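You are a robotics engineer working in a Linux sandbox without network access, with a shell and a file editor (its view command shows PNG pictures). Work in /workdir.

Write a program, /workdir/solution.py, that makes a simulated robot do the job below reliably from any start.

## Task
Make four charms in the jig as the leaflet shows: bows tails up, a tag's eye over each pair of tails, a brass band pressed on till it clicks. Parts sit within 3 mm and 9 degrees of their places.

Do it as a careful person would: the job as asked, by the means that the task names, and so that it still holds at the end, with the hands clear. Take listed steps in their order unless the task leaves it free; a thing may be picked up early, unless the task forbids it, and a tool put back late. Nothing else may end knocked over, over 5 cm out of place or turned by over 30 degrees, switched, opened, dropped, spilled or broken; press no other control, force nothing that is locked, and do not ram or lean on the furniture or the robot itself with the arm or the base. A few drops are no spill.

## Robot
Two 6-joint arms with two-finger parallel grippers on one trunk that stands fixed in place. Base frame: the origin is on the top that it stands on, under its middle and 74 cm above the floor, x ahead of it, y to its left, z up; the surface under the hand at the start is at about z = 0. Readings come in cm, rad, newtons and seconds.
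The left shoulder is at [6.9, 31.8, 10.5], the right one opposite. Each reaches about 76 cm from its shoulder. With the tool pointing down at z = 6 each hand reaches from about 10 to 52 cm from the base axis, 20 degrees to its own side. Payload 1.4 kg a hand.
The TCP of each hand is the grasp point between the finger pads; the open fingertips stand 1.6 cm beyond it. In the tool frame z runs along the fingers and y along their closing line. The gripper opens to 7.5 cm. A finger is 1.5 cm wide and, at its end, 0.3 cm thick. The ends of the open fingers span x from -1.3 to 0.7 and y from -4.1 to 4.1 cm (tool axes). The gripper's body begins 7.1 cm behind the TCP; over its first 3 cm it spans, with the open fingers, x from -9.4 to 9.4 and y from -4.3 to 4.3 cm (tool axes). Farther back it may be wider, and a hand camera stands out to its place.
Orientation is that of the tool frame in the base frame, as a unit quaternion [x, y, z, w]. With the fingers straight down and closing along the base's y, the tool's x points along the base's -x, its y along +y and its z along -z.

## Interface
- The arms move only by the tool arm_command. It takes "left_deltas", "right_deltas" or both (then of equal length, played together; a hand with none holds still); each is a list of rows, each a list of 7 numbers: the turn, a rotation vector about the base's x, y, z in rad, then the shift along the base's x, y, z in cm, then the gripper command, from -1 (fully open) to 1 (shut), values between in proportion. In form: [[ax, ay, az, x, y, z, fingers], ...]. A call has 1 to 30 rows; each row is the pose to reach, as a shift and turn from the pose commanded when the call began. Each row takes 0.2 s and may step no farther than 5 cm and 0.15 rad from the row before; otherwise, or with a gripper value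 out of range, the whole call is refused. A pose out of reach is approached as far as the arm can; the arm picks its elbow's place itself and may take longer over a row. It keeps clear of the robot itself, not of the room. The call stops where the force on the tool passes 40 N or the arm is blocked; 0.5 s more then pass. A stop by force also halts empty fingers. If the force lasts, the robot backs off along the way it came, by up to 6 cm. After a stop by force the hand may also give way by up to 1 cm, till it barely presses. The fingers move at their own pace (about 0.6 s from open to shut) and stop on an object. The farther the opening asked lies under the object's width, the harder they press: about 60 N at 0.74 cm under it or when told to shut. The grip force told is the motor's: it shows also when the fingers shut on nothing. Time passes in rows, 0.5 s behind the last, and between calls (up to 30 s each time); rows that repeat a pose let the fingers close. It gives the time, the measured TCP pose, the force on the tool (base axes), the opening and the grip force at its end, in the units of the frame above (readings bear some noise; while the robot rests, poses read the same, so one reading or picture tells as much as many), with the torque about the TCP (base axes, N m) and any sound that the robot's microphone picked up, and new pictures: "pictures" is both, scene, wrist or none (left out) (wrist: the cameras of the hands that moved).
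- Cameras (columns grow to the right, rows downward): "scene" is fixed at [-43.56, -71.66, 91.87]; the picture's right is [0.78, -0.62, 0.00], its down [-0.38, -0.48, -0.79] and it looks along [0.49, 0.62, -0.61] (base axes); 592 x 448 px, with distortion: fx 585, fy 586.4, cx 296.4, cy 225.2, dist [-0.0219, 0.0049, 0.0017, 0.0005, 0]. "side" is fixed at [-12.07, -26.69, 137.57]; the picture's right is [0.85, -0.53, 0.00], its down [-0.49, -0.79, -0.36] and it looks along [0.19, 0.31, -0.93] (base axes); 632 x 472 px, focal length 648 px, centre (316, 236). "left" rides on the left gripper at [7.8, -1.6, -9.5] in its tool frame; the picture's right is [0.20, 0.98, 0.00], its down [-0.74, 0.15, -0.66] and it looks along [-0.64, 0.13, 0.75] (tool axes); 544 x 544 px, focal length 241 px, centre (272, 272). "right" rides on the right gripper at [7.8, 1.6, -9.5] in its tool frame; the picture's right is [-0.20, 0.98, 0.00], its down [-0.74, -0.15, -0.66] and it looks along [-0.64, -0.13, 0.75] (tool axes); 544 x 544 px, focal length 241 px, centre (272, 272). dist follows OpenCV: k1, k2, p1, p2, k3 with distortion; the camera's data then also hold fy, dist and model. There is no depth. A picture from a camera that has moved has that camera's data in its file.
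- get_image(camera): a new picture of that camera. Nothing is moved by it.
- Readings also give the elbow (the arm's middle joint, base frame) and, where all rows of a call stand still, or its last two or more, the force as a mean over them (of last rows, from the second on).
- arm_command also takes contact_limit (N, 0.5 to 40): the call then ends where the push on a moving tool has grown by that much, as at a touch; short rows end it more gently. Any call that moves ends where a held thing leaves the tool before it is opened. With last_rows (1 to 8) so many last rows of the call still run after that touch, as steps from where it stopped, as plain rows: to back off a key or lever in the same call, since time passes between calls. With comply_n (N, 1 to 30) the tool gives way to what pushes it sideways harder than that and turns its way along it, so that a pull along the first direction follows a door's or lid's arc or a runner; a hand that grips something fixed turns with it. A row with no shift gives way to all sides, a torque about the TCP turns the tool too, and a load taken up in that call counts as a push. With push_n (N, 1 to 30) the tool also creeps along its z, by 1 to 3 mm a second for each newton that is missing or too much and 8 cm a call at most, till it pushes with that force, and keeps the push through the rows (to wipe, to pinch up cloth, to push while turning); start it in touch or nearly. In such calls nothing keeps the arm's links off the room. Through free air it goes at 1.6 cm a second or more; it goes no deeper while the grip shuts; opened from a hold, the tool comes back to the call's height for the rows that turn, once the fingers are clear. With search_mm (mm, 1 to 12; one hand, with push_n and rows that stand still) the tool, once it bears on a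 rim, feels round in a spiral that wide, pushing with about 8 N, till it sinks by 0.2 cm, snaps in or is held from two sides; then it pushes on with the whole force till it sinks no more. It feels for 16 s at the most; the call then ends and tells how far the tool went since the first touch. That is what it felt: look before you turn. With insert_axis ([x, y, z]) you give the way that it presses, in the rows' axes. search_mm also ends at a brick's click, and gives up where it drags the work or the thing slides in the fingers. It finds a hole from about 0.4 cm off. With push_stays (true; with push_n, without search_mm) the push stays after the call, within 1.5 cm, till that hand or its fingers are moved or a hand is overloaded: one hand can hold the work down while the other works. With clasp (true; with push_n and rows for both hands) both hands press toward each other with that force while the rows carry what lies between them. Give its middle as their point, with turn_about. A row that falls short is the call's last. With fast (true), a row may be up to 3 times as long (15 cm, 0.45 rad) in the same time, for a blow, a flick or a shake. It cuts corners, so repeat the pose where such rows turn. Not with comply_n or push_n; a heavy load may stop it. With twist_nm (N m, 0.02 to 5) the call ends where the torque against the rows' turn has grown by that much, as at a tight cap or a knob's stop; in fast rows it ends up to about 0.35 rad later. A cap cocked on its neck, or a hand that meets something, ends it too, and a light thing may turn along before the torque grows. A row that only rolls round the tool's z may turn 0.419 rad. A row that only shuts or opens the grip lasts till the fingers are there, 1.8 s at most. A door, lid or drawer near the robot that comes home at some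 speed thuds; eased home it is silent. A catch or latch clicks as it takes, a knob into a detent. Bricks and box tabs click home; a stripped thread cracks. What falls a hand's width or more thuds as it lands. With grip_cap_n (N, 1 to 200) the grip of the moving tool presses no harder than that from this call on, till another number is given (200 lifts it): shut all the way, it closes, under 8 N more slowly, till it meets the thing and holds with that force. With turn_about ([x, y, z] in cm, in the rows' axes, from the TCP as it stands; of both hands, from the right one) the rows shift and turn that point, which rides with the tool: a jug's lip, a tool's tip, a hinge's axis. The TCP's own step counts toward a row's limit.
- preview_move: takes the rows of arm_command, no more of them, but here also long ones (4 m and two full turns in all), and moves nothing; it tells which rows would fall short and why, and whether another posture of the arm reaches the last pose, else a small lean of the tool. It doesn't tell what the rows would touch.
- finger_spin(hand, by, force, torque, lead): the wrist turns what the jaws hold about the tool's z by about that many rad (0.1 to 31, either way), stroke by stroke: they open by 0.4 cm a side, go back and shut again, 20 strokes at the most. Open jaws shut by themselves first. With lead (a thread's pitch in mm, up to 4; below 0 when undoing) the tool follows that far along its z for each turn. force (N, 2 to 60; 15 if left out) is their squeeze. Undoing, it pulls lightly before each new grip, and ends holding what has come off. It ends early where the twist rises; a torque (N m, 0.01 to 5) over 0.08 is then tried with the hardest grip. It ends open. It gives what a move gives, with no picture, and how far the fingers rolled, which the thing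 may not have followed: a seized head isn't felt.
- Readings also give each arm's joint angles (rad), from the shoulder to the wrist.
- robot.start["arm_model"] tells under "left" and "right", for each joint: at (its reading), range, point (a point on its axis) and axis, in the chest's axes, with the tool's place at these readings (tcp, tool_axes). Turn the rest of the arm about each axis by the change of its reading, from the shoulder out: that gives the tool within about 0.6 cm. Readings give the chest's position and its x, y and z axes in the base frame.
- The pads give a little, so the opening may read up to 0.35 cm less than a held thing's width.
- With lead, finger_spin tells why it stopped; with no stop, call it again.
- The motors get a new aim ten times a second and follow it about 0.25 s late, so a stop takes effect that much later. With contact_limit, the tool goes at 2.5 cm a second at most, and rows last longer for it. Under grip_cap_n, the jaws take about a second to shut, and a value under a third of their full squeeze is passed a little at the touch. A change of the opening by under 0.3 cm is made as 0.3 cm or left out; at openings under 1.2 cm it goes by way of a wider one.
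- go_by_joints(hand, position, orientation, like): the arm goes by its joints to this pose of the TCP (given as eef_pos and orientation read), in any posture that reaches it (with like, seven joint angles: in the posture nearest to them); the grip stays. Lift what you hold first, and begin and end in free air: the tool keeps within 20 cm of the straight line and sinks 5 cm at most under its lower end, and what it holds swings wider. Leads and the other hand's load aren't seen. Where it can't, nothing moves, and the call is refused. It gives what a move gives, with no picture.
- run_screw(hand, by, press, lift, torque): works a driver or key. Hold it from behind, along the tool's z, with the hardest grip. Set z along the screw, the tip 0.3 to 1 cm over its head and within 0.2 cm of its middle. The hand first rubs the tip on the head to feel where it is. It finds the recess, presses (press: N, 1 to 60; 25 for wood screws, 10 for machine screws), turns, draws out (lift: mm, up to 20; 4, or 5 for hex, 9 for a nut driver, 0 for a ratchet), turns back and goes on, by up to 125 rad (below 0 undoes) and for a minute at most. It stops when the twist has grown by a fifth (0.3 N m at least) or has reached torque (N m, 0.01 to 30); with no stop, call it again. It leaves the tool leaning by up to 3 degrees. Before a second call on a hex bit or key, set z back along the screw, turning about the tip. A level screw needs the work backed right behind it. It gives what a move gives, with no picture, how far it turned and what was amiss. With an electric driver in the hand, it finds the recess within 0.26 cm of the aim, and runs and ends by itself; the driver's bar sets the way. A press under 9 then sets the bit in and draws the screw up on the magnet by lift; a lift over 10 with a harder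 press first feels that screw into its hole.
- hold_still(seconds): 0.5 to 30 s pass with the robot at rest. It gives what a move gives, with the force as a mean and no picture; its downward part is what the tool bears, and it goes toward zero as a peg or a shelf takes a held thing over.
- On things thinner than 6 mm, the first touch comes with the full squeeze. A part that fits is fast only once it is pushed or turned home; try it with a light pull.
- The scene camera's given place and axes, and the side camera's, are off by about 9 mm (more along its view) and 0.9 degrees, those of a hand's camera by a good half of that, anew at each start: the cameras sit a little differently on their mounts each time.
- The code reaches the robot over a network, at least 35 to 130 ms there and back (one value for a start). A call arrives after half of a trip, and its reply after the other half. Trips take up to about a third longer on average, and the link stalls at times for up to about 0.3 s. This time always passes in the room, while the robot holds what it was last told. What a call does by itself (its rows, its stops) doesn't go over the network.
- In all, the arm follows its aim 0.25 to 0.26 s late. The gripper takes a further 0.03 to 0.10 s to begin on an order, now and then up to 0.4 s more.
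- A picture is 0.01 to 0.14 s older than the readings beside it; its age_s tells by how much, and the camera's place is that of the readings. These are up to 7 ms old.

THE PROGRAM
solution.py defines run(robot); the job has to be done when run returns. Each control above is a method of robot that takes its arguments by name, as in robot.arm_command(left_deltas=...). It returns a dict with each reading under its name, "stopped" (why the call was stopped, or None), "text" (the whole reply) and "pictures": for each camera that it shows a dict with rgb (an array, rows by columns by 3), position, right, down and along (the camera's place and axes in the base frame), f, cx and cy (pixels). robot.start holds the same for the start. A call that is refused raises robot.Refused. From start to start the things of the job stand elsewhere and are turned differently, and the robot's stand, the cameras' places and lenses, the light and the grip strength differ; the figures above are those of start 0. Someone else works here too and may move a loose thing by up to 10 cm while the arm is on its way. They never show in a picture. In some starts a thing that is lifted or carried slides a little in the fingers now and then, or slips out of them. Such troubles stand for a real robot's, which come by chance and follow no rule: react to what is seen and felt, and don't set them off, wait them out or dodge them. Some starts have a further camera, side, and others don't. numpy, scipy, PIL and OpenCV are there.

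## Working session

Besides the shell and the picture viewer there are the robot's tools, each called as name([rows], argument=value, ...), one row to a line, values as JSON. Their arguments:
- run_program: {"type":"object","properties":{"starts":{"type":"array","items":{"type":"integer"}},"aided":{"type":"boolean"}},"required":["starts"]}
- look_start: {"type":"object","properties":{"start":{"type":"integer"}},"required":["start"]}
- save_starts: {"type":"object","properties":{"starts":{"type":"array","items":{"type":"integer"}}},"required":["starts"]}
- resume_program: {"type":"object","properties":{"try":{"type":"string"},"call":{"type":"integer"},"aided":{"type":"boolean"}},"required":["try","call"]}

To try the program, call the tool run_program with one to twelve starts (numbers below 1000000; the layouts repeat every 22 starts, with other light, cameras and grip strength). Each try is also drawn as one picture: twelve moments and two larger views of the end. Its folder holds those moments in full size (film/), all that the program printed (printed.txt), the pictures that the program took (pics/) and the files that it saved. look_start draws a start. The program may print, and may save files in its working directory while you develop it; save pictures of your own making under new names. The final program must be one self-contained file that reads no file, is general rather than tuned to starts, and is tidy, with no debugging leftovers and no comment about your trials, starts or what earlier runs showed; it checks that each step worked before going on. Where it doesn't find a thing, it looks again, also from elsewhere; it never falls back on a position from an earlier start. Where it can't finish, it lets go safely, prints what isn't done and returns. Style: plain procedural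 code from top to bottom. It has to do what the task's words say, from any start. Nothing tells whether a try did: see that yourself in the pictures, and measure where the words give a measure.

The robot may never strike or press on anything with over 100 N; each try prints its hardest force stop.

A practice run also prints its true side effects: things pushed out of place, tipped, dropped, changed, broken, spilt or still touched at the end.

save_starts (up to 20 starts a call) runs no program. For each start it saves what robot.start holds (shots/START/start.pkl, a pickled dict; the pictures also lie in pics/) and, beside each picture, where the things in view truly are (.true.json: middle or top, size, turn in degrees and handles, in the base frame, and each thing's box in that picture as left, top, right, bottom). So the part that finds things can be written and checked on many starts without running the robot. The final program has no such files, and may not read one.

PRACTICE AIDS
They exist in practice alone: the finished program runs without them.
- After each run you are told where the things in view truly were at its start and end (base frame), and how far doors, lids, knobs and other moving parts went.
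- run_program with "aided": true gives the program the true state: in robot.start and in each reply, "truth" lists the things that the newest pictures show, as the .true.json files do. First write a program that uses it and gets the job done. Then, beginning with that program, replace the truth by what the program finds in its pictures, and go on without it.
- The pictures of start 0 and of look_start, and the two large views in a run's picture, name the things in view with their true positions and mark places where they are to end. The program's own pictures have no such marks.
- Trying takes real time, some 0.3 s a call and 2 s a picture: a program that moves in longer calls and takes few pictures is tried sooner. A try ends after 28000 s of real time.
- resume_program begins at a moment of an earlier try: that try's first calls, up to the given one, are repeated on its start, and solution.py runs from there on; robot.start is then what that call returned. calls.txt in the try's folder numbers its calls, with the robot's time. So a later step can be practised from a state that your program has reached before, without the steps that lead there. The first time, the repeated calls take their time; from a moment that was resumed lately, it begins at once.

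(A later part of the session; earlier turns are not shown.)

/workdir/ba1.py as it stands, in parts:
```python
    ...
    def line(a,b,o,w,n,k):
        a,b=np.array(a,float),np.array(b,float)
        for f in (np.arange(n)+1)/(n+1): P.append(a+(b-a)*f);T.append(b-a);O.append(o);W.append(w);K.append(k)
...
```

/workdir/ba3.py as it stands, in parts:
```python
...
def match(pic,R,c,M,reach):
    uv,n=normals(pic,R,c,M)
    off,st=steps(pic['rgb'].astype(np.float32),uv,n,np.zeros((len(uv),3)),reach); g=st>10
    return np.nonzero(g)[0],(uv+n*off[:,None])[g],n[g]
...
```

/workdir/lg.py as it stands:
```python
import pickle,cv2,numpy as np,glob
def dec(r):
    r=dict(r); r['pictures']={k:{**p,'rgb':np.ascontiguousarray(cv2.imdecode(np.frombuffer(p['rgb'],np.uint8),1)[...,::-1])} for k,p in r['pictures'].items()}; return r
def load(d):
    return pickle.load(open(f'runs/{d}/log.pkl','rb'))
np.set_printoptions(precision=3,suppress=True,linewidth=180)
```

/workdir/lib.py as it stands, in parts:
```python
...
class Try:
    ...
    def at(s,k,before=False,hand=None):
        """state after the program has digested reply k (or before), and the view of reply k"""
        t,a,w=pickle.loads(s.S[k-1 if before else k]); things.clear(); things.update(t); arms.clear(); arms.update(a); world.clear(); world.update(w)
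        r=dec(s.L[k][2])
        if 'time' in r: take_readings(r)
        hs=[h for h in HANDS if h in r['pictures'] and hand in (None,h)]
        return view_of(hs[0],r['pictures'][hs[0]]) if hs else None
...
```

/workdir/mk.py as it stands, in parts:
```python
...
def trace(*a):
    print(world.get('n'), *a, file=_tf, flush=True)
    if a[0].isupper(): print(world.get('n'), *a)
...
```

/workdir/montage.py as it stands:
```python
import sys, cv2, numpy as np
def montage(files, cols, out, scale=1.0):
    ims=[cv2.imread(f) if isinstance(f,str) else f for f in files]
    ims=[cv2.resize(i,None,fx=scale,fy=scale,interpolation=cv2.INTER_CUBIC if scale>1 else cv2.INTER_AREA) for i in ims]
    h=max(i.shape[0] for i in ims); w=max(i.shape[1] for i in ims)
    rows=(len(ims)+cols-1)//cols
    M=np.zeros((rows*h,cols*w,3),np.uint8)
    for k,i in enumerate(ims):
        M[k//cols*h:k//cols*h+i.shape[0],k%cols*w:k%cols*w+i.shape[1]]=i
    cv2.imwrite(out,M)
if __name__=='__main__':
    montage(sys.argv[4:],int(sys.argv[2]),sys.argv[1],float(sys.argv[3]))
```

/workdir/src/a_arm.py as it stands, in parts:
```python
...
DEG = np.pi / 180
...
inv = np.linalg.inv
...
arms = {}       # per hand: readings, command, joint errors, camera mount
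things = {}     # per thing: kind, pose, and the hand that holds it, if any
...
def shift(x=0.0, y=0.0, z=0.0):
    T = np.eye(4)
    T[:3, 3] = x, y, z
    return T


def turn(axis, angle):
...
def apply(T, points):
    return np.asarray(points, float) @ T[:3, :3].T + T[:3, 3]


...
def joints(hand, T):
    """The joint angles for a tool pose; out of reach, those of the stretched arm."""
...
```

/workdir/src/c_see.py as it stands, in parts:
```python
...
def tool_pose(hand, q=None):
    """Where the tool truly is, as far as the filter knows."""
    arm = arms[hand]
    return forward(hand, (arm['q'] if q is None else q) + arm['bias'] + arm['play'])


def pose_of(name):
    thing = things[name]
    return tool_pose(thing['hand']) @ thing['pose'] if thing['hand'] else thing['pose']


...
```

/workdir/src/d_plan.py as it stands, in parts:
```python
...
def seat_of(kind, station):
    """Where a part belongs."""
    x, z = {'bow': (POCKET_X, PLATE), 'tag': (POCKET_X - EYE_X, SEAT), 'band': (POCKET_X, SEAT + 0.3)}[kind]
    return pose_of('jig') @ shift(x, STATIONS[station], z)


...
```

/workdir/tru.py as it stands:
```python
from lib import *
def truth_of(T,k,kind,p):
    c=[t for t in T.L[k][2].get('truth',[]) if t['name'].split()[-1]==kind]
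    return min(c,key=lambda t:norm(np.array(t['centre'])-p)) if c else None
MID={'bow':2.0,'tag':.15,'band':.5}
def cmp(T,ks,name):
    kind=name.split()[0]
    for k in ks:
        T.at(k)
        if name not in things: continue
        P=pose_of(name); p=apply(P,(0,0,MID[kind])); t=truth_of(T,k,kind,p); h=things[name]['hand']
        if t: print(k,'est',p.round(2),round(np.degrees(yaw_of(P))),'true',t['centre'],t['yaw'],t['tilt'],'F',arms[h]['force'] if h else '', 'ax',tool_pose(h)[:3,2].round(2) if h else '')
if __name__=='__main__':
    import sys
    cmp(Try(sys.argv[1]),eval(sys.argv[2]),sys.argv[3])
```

```bash
cd /workdir && cat > t6.py <<'E'
from tru import *
import re
rows=[]
for d in ('010_start9','010_start5','010_start1','010_start13','010_start8','009_start0'):
    T=Try(d); tr=open(f'runs/{d}/trace.txt').read().split('\n')
    for i,l in enumerate(tr):
        m=re.match(r'(\d+) closed (\w+ \d+) ([\d.]+)',l)
        if not m or float(m[3])<.1: continue
        k=int(m[1]); name=m[2]; kind=name.split()[0]
        kd=[int(x.split()[0]) for x in tr[i:] if f' down {name} ' in x][:1]; kr=[int(x.split()[0]) for x in tr[i:] if f' result {name} ' in x][:1]
        if not kd or not kr or kind!='bow': continue
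        T.at(k); h=things[name]['hand']; post=tool_pose(h)
        T.at(k-1); fx,pl=things[name]['home']; pre=tool_pose(h); nom=(pose_of(fx)@pl)[:3,3]; e=(pose_of(name)[:3,3]-nom)@pre[:3,:3]
        tb=truth_of(T,k-1,'bow',nom); th=truth_of(T,k-1,'holder',nom); rel=apply(inv(shift(*th['centre'])@turn('z',(th['yaw']+90)*DEG)),tb['centre'])
        row=[]
        for kk in (kd[0]-1,kr[0]-2):
            T.at(kk); P=pose_of(name); p=apply(P,(0,0,MID[kind])); t=truth_of(T,kk,kind,p); row.append(np.array(t['centre'])-p)
        R1=tool_pose(h)[:3,:3]; s=(pose_of(name)[:3,3]-seat_of('bow',things[name]['station'])[:3,3])@R1
        print(d[4:],name,'est-nominal',e.round(2),'tool moved',((post-pre)[:3,3]@pre[:3,:3]).round(2),'hover err',((row[0]-row[1])@R1).round(2),'est-seat',s.round(2),'true in holder',rel[:2].round(2))
E
python3 t6.py 2>&1 | head -50
```

```text
start9 bow 4 est-nominal [ 0.15  0.01 -0.  ] tool moved [0.05 0.02 0.19] hover err [-0.21 -0.07 -0.08] est-seat [ 0.02 -0.01  0.  ] true in holder [ 3.23 -3.62]
start9 bow 2 est-nominal [ 0.17 -0.01  0.01] tool moved [ 0.08 -0.03  0.09] hover err [-0.23  0.04 -0.  ] est-seat [0.03 0.12 0.  ] true in holder [-3.18 -3.64]
start9 bow 3 est-nominal [ 0.12 -0.04 -0.  ] tool moved [-0.05  0.03  0.05] hover err [-0.02  0.04  0.01] est-seat [0.01 0.05 0.  ] true in holder [3.21 3.51]
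start9 bow 1 est-nominal [ 0.14 -0.05  0.01] tool moved [ 0.01 -0.01 -0.11] hover err [-0.07 -0.07  0.04] est-seat [ 0.05 -0.    0.  ] true in holder [-3.14  3.57]
start5 bow 3 est-nominal [ 0.11 -0.01  0.  ] tool moved [-0.04  0.04  0.23] hover err [-0.12 -0.07 -0.18] est-seat [0.02 0.02 0.  ] true in holder [3.21 3.58]
start5 bow 1 est-nominal [ 0.15 -0.02  0.01] tool moved [-0.02 -0.04  0.16] hover err [-0.1   0.05 -0.09] est-seat [ 0.   -0.01  0.  ] true in holder [-3.28  3.62]
start5 bow 4 est-nominal [0.12 0.02 0.01] tool moved [-0.11  0.02 -0.16] hover err [-0.12 -0.06  0.13] est-seat [0.01 0.11 0.  ] true in holder [ 3.23 -3.71]
start5 bow 2 est-nominal [0.14 0.01 0.01] tool moved [-0.02  0.11  0.09] hover err [-0.12  0.1  -0.05] est-seat [0.03 0.06 0.  ] true in holder [-3.3  -3.54]
start1 bow 3 est-nominal [ 0.1  -0.02  0.  ] tool moved [-0.02 -0.01  0.24] hover err [-0.06 -0.03 -0.25] est-seat [0.02 0.08 0.  ] true in holder [3.23 3.65]
start1 bow 4 est-nominal [0.14 0.02 0.01] tool moved [0.01 0.   0.13] hover err [-0.1   0.   -0.14] est-seat [0.04 0.18 0.  ] true in holder [ 3.22 -3.63]
start1 bow 1 est-nominal [ 0.13 -0.02  0.  ] tool moved [-0.02  0.01  0.14] hover err [-0.12 -0.02 -0.19] est-seat [0.02 0.09 0.  ] true in holder [-3.13  3.6 ]
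start1 bow 2 est-nominal [ 0.14 -0.06  0.01] tool moved [-0.02  0.04  0.16] hover err [-0.16 -0.01 -0.17] est-seat [ 0.03 -0.14  0.  ] true in holder [-3.2  -3.55]
start13 bow 4 est-nominal [0.08 0.04 0.01] tool moved [ 0.07 -0.03  0.19] hover err [-0.14 -0.07 -0.16] est-seat [0.03 0.11 0.  ] true in holder [ 3.2  -3.64]
start13 bow 3 est-nominal [ 0.11 -0.01  0.  ] tool moved [0.12 0.01 0.2 ] hover err [-0.23 -0.05 -0.17] est-seat [0.   0.03 0.  ] true in holder [3.15 3.6 ]
start13 bow 2 est-nominal [0.15 0.04 0.01] tool moved [ 0.05 -0.05  0.18] hover err [-0.23  0.32 -0.15] est-seat [0.   0.12 0.  ] true in holder [-3.23 -3.65]
start13 bow 1 est-nominal [ 0.16 -0.01  0.01] tool moved [-0.01 -0.   -0.02] hover err [-0.17  0.01  0.07] est-seat [0.01 0.04 0.  ] true in holder [-3.29  3.59]
start8 bow 4 est-nominal [0.11 0.02 0.01] tool moved [-0.05 -0.04 -0.12] hover err [-0.05 -0.06  0.16] est-seat [0.04 0.03 0.  ] true in holder [ 3.27 -3.52]
start8 bow 3 est-nominal [ 0.1  -0.02 -0.  ] tool moved [0.04 0.07 0.24] hover err [-0.03 -0.07 -0.21] est-seat [ 0.04 -0.01  0.  ] true in holder [3.21 3.68]
start8 bow 2 est-nominal [0.19 0.05 0.01] tool moved [-0.01 -0.03 -0.12] hover err [-0.16 -0.03  0.09] est-seat [0.03 0.01 0.  ] true in holder [-3.17 -3.55]
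start8 bow 1 est-nominal [0.14 0.01 0.  ] tool moved [ 0.01 -0.01  0.02] hover err [-0.13 -0.05  0.03] est-seat [ 0.05 -0.04  0.  ] true in holder [-3.18  3.56]
```

```bash
cd /workdir && cat > jl.py <<'E'
# per call: change of the aimed joints, change of the read joints, lag (mrad)
from lib import *
import sys
T=Try(sys.argv[1]); h=sys.argv[3]; prev=None
for k in eval(sys.argv[2]):
    T.at(k); a=joints(h,arms[h]['aim']); q=arms[h]['q']
    if prev: print(k,'daim',' '.join('%4.0f'%x for x in (a-prev[0])*1e3),'| dq',' '.join('%4.0f'%x for x in (q-prev[1])*1e3),'| lag',' '.join('%4.0f'%x for x in (a-q)*1e3),'| play',' '.join('%3.0f'%x for x in (arms[h]['play']+arms[h]['bias'])*1e3),'F',arms[h]['force'].round(0))
    prev=a,q
E
python3 jl.py 010_start9 "range(216,227)" left; grep -E "^2(1[7-9]|2[0-6]) (miss|down)" runs/010_start9/trace.txt | cut -c1-70;  python3 jl.py 010_start5 "range(136,149)" left
```

```text
217 daim   23   25  113 -146    7   27 | dq  702 -1036 1215 -283   34  751 | lag   27   27  118 -152   11   35 | play  -4   6   5 -14  35  24 F [ 1. -2.  1.]
218 daim   -0   12   33  -42   -0   -3 | dq   22   23  111 -140    6   26 | lag    5   15   40  -54    4    6 | play  -4   1   7 -15  37  25 F [ 0. -4.  2.]
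219 daim   -0    9   -5   -0    1   -4 | dq   -1    4   38  -45    0    1 | lag    6   20   -2  -10    5    1 | play  -3  -0   7 -13  35  25 F [-1. -0.  1.]
220 daim    1   -4   -7    7    2    3 | dq   -3   12    2   -6    0   -6 | lag   10    4  -11    4    7   10 | play  -1  -0   8 -14  34  24 F [-1.  0. -0.]
221 daim    1   -4   -3    3    2    6 | dq    0    0   -5    5   -0   -2 | lag   11   -0   -9    2    9   18 | play  -1  -0   8 -14  34  23 F [-1.  2. -2.]
222 daim    0    4   16  -21    1   -1 | dq    1   -3    1   -1    1    7 | lag   10    7    7  -18    9    9 | play  -2   0   8 -14  34  23 F [ 0. -0. -1.]
223 daim   -5    1   34  -29   -5   -9 | dq    7    8   -0  -14    7    5 | lag   -3   -0   41  -33   -3   -5 | play  -3  -0   8 -14  33  26 F [ 0. -0.  2.]
224 daim   -6   16   35  -27   -0   -5 | dq   -0   -6   24  -34   -6   -3 | lag   -9   22   52  -26    2   -7 | play  -2  -1   7 -14  34  24 F [ 0. -0.  2.]
225 daim   -2   15   22  -25    3   -0 | dq   -5   10   35  -33   -2   -4 | lag   -6   27   40  -19    6   -4 | play  -2  -2   8 -14  33  23 F [-0.  0.  4.]
226 daim    0  -14  -52   66    0    0 | dq   -5    2    1   -1   -2   -2 | lag   -1   11  -13   48    8   -1 | play  -0  -4   8 -14  31  24 F [ 1.  1. 12.]
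218 miss [ 0.086 -0.031 -0.109] [ 0.3 -3.6  2.3] ['jig', 'holder'] Non
219 miss [ 0.066 -0.088 -0.024] [-0.6 -0.5  0.6] ['jig', 'holder'] Non
220 miss [ 0.032 -0.026  0.241] [-1.2  0.1 -0.5] ['jig', 'holder'] Non
221 miss [ 0.01  -0.005  0.125] [-0.9  1.9 -1.8] ['jig', 'holder'] Non
222 miss [-0.006 -0.026  0.083] [ 0.5 -0.2 -1.3] ['jig', 'holder'] Non
223 down tag 6 1.9 [ 0.246 -0.145  0.353] [ 0.3 -0.1  1.9]
224 down tag 6 1.4 [ 0.443 -0.19   0.409] [ 0.4 -0.4  2.3]
225 down tag 6 0.7 [ 0.179 -0.042  0.09 ] [-0.3  0.4  3.9]
226 down tag 6 0 [ 0.176 -0.042  0.756] [ 1.4  1.3 12. ]
137 daim   -4    0  167 -162    6   -5 | dq -975  687 -910  198   21 -550 | lag   -5   10  160 -161    9   -8 | play -22   1  -2 -10 -18  54 F [-3.  4. -2.]
138 daim   -1    1   50  -52    4   -3 | dq   -2    3  151 -151    3    0 | lag   -5    8   60  -62   10  -11 | play -22   0  -3  -5 -19  51 F [ 1. -0.  1.]
139 daim   -3   -3    1   -5   -2    0 | dq    4    4   49  -49    7   -4 | lag  -12    1   12  -18    2   -7 | play -24   0  -3  -4 -20  52 F [ 3. -6.  2.]
140 daim    2   -6   -2    1   -1    5 | dq   -6    1    2   -2   -1   -4 | lag   -4   -7    8  -15    2    2 | play -22   2  -2  -8 -20  52 F [ 0.  0. -0.]
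141 daim    1   -6   -3    6   -2    1 | dq    0   -1    1   -5    1    4 | lag   -3  -12    3   -4    0   -1 | play -22   3  -2  -8 -19  51 F [ 0. -1.  0.]
142 daim    1   -5    4   -1   -2    1 | dq    0   -1   -7    7    0    0 | lag   -3  -16   14  -12   -2    1 | play -22   2  -2  -9 -19  51 F [-0.  1. -1.]
143 daim    1    4   -5    6   -1   -1 | dq    3  -10    9   -8   -1    3 | lag   -5   -2    0    2   -2   -3 | play -24   3  -3  -8 -18  51 F [ 4. -7.  0.]
144 daim    3    6   12  -19    1   -0 | dq   -3    0    2    7   -1   -1 | lag    1    4   10  -24    0   -3 | play -24   3  -4 -10 -19  51 F [-2.  4. -2.]
145 daim    3    9   14  -15    1    0 | dq   -0    0    8  -18   -0   -1 | lag    5   13   16  -21    2   -2 | play -23   1  -4  -6 -19  51 F [ 2. -5.  1.]
146 daim    1   11   12  -15   -2   -1 | dq    4   -1   11  -12    1    2 | lag    2   25   17  -23   -1   -4 | play -25   2  -4  -6 -18  50 F [ 0. -1.  2.]
147 daim    0    0    0    0    0    0 | dq    0   11   13  -10    2   -3 | lag    2   14    3  -13   -3   -1 | play -25   2  -3  -6 -18  51 F [-1.  1.  2.]
148 daim    0   -9  -73   82    0    0 | dq    1    7   -1   -0    1    3 | lag    1   -1  -69   69   -4   -4 | play -26   2  -3  -6 -18  51 F [-1.  2.  1.]
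```

```bash
cd /workdir && cat > jl.py <<'E'
# per call: change of the aimed joints, change of the read joints, lag (mrad)
from lib import *
import sys
def series(T,h):
    out=[]
    for k in range(1,len(T.L)):
        a=pickle.loads(T.S[k-1])[1][h]; r=T.L[k][2]
        if 'time' not in r: continue
        read=shift(*r[h+'_eef_pos']); read[:3,:3]=Rotation.from_quat(r[h+'_orientation']).as_matrix()
        out.append((k,joints(h,a['aim']),joints(h,read),np.array(r[h+'_contact_force']),h+'_deltas' in T.L[k][1] and len(T.L[k][1][h+'_deltas']),a['grip']))
    return out
if __name__=='__main__':
  T=Try(sys.argv[1]); h=sys.argv[3]; S=series(T,h); ks=eval(sys.argv[2])
  for p,(k,a,q,F,n,g) in zip(S,S[1:]):
    if k in ks: print(k,'n%2d'%n,'daim',' '.join('%4.0f'%x for x in (a-p[1])*1e3),'| dq',' '.join('%4.0f'%x for x in (q-p[2])*1e3),'| lag',' '.join('%4.0f'%x for x in (a-q)*1e3),'F',F.round(0))
E
python3 jl.py 010_start9 "range(217,226)" left;  python3 jl.py 010_start5 "range(137,149)" left
```

```text
217 n11 daim  710 -1041 1238 -299   37  763 | dq  702 -1036 1215 -283   34  751 | lag    4    2    5   -6    4    8 F [ 1. -2.  1.]
218 n 2 daim   23   25  113 -146    7   27 | dq   22   23  111 -140    6   26 | lag    5    4    7  -12    5    8 F [ 0. -4.  2.]
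219 n 1 daim   -0   12   33  -42   -0   -3 | dq   -1    4   38  -45    0    1 | lag    6   11    2   -9    4    5 F [-1. -0.  1.]
220 n 1 daim   -0    9   -5   -0    1   -4 | dq   -3   12    2   -6    0   -6 | lag    9    7   -4   -3    5    7 F [-1.  0. -0.]
221 n 1 daim    1   -4   -7    7    2    3 | dq    0    0   -5    5   -0   -2 | lag   10    3   -6   -1    7   12 F [-1.  2. -2.]
222 n 1 daim    1   -4   -3    3    2    6 | dq    1   -3    1   -1    1    7 | lag    9    3   -9    3    8   11 F [ 0. -0. -1.]
223 n 2 daim    0    4   16  -21    1   -1 | dq    7    8   -0  -14    7    5 | lag    2   -1    7   -5    2    4 F [ 0. -0.  2.]
224 n 3 daim   -5    1   34  -29   -5   -9 | dq   -0   -6   24  -34   -6   -3 | lag   -3    6   18    0    2   -2 F [ 0. -0.  2.]
225 n 3 daim   -6   16   35  -27   -0   -5 | dq   -5   10   35  -33   -2   -4 | lag   -4   12   17    6    4   -3 F [-0.  0.  4.]
137 n11 daim -974  696 -904  197   25 -550 | dq -975  687 -910  198   21 -550 | lag   -2   10   -7    1    3   -2 F [-3.  4. -2.]
138 n 3 daim   -4    0  167 -162    6   -5 | dq   -2    3  151 -151    3    0 | lag   -4    7    9  -10    6   -8 F [ 1. -0.  1.]
139 n 1 daim   -1    1   50  -52    4   -3 | dq    4    4   49  -49    7   -4 | lag   -9    4   11  -13    4   -7 F [ 3. -6.  2.]
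140 n 1 daim   -3   -3    1   -5   -2    0 | dq   -6    1    2   -2   -1   -4 | lag   -5   -0    9  -16    3   -2 F [ 0.  0. -0.]
141 n 1 daim    2   -6   -2    1   -1    5 | dq    0   -1    1   -5    1    4 | lag   -4   -6    7  -10    2   -2 F [ 0. -1.  0.]
142 n 1 daim    1   -6   -3    6   -2    1 | dq    0   -1   -7    7    0    0 | lag   -3  -11   10  -12    0   -1 F [-0.  1. -1.]
143 n 1 daim    1   -5    4   -1   -2    1 | dq    3  -10    9   -8   -1    3 | lag   -5   -6    5   -5   -0   -2 F [ 4. -7.  0.]
144 n 1 daim    1    4   -5    6   -1   -1 | dq   -3    0    2    7   -1   -1 | lag   -2   -2   -2   -5   -0   -2 F [-2.  4. -2.]
145 n 2 daim    3    6   12  -19    1   -0 | dq   -0    0    8  -18   -0   -1 | lag    2    4    2   -6    1   -2 F [ 2. -5.  1.]
146 n 2 daim    3    9   14  -15    1    0 | dq    4   -1   11  -12    1    2 | lag    1   14    5   -9    1   -3 F [ 0. -1.  2.]
147 n 2 daim    1   11   12  -15   -2   -1 | dq    0   11   13  -10    2   -3 | lag    2   14    3  -13   -3   -1 F [-1.  1.  2.]
148 n 2 daim    0    0    0    0    0    0 | dq    1    7   -1   -0    1    3 | lag    1    7    4  -13   -4   -4 F [-1.  2.  1.]
```

```bash
cd /workdir && cat > t7.py <<'E'
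from jl import *
im=np.full((840,1500,3),255,np.uint8); cols=[(255,0,0),(0,150,0),(0,0,255),(0,160,200),(180,0,180)]
for c,d in zip(cols,('010_start9','010_start5','010_start1','010_start13','010_start8')):
    T=Try(d); S=series(T,'left')
    for p,(k,a,q,F,n,g) in zip(S,S[1:]):
        if not n or k>165 or abs(F[2])>4.5 or abs(a-q).max()>.03: continue
        for j in range(6):
            x=np.clip((a-p[2])[j]*1e3,-58,58); y=(a-q)[j]*1e3
            cv2.circle(im,(int(j%3*500+250+x*4),int(j//3*420+210-y*8)),2,c,-1)
for j in range(6):
    x0,y0=j%3*500+250,j//3*420+210
    cv2.line(im,(x0-240,y0),(x0+240,y0),(0,0,0)); cv2.line(im,(x0,y0-200),(x0,y0+200),(0,0,0)); cv2.line(im,(x0-100,y0+200),(x0+100,y0-200),(150,150,150))
    for t in(-20,-10,10,20): cv2.line(im,(x0-240,y0+8*t),(x0+240,y0+8*t),(220,220,220))
    cv2.putText(im,f'j{j+1} lag vs demand',(x0-240,y0-180),0,.6,(0,0,0))
cv2.imwrite('v/a.png',im)
E
python3 t7.py
```

```text
(no output)
```

View /workdir/v/a.png

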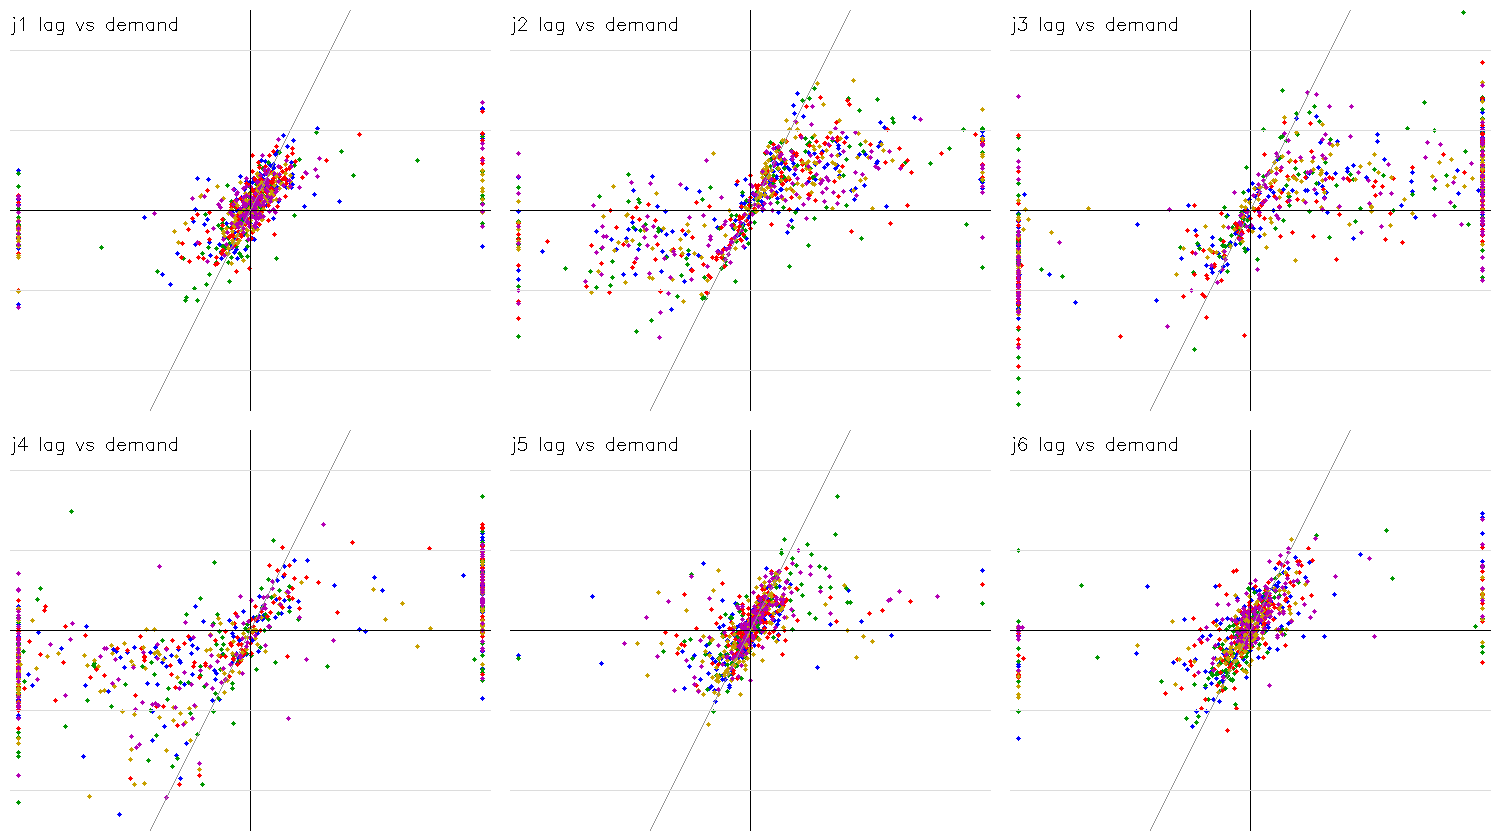

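```bash
cd /workdir && cat > t7.py <<'E'
from jl import *
D=[]
for d in ('010_start9','010_start5','010_start1','010_start13','010_start8','009_start0'):
    T=Try(d); S=series(T,'left')
    for pp,p,(k,a,q,F,n,g) in zip(S,S[1:],S[2:]):
        if not n or k>165 or abs(F[2])>4.5 or abs(p[3][2])>4.5 or abs(a-q).max()>.03 or abs(p[1]-p[2]).max()>.03 or n>3: continue
        D.append(np.array([a-q,p[1]-p[2],a-p[1],a-p[2],p[2]-pp[2],pp[1]-pp[2],q-p[2]])*1e3)
D=np.array(D); print(len(D))
for j in range(6):
    lag,lag0,daim,dem,dq0,lag00,dq=D[:,:,j].T
    for nm,X in (('a',[lag0,np.tanh(daim/8),np.ones_like(lag)]),('b',[lag0,np.tanh(daim/8),np.tanh(dq0/4),lag00,np.ones_like(lag)]),('c',[lag0,np.tanh(dem/8),np.tanh(dq0/4),np.ones_like(lag)])):
        X=np.array(X).T; c=np.linalg.lstsq(X,lag,rcond=None)[0]; print(j+1,nm,c.round(2),'sd',(lag-X@c).std().round(2),end=' | ')
    m=(abs(daim)>12)&(dq0*np.sign(daim)>8); print('now',(lag-lag0).std().round(2),'same dir',m.sum(),(lag-lag0)[m].std().round(1) if m.sum()>5 else '',np.corrcoef((lag*np.sign(daim))[m],(lag0*np.sign(daim))[m])[0,1].round(2) if m.sum()>5 else '')
E
python3 t7.py
```

```text
663
1 a [0.68 2.17 0.23] sd 2.53 | 1 b [ 0.49  3.63 -0.74  0.28  0.19] sd 2.42 | 1 c [ 0.55  2.11 -0.38  0.17] sd 2.54 | now 2.9 same dir 9 4.8 0.67
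2 a [0.47 4.51 0.42] sd 3.54 | 2 b [ 0.5   5.16 -1.57  0.1   0.34] sd 3.37 | 2 c [ 0.37  5.2  -1.77  0.47] sd 3.36 | now 5.28 same dir 116 3.9 0.59
3 a [ 0.33  4.95 -0.85] sd 4.31 | 3 b [ 0.38  5.65 -1.62  0.08 -0.6 ] sd 4.15 | 3 c [ 0.27  5.67 -1.52 -0.68] sd 4.0 | now 6.56 same dir 233 5.1 0.45
4 a [ 0.41  4.39 -0.24] sd 4.13 | 4 b [ 0.44  5.   -1.1   0.06 -0.24] sd 4.03 | 4 c [ 0.35  5.02 -1.18 -0.16] sd 3.94 | now 6.19 same dir 260 5.1 0.46
5 a [0.67 3.72 0.15] sd 2.35 | 5 b [ 0.43  5.07 -0.26  0.32  0.12] sd 2.21 | 5 c [0.34 4.08 0.38 0.19] sd 2.27 | now 2.92 same dir 12 5.8 -0.12
6 a [0.66 2.85 0.24] sd 2.84 | 6 b [ 0.51  4.06 -1.36  0.27  0.17] sd 2.65 | 6 c [ 0.53  2.7  -1.12  0.13] sd 2.76 | now 3.35 same dir 9 5.0 0.76
```

```bash
cd /workdir && cat > t7.py <<'E'
from jl import *
D=[]
for d,h in [(f'010_start{s}','left') for s in(9,5,1,13,8,4,7)]+[(f'010_start{s}','right') for s in(1,13,8,5,4,7)]:
    T=Try(d); S=series(T,h); mean=np.zeros(6); al=[]
    for p,(k,a,q,F,n,g) in zip(S,S[1:]):
        if not n or abs(F[2])>4.5 or abs(p[3][2])>4.5 or abs(a-q).max()>.03 or abs(p[1]-p[2]).max()>.03: continue
        mean+=.15*(p[1]-p[2]-mean); al.append(a-q)
        if n<=3: D.append(np.array([a-q,p[1]-p[2],a-p[2]-(p[1]-p[2])*.6,mean])*1e3)
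    print(d,h,len(al),(np.mean(al,0)*1e3).round(1))
D=np.array(D); print(len(D))
for j in range(6):
    lag,lag0,dl,mean=D[:,:,j].T
    X=np.array([lag0,mean,np.tanh(dl/8)]).T; c=np.linalg.lstsq(X,lag,rcond=None)[0]; print(j+1,c.round(2),'sd',(lag-X@c).std().round(2),'fixed',(lag-X@[.4,.45,3.8]).std().round(2),'now',(lag-lag0).std().round(2))
E
python3 t7.py
```

```text
010_start9 left 261 [ 0.7  2.2 -0.8 -0.8  0.1  0.3]
010_start5 left 136 [-0.6  0.8  0.2 -2.   0.8 -1.4]
010_start1 left 157 [ 1.   1.2 -1.4 -0.4  0.7  0.4]
010_start13 left 193 [ 0.1  1.7  0.7 -2.3  0.1 -0.3]
010_start8 left 174 [ 1.2  1.  -0.2 -1.3  1.   2.2]
010_start4 left 23 [ 0.3  3.5 -2.3 -0.  -2.2 -0.1]
010_start7 left 27 [-0.5  0.1  1.2 -3.6 -1.  -1.1]
010_start1 right 16 [ 1.4 -0.5  1.  -3.  -1.   1.1]
010_start13 right 13 [-0.2  2.  -2.5  1.9 -1.  -0.5]
010_start8 right 13 [-0.5 -3.5  2.   0.4 -0.8  0.3]
010_start5 right 26 [ 1.   1.2 -0.4 -2.  -1.6  2.5]
010_start4 right 13 [-0.8  0.7  0.  -3.2 -1.1  0.1]
010_start7 right 11 [ 2.9 -0.4  2.8 -2.6  1.9  4.1]
910
1 [0.36 0.2  3.23] sd 2.44 fixed 2.54 now 3.06
2 [0.23 0.28 4.88] sd 3.33 fixed 3.56 now 5.31
3 [0.19 0.37 5.33] sd 4.16 fixed 4.51 now 6.7
4 [0.27 0.23 4.54] sd 4.06 fixed 4.22 now 6.1
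5 [0.28 0.25 4.57] sd 2.16 fixed 2.25 now 2.94
6 [0.3  0.27 3.92] sd 2.67 fixed 2.77 now 3.5
```

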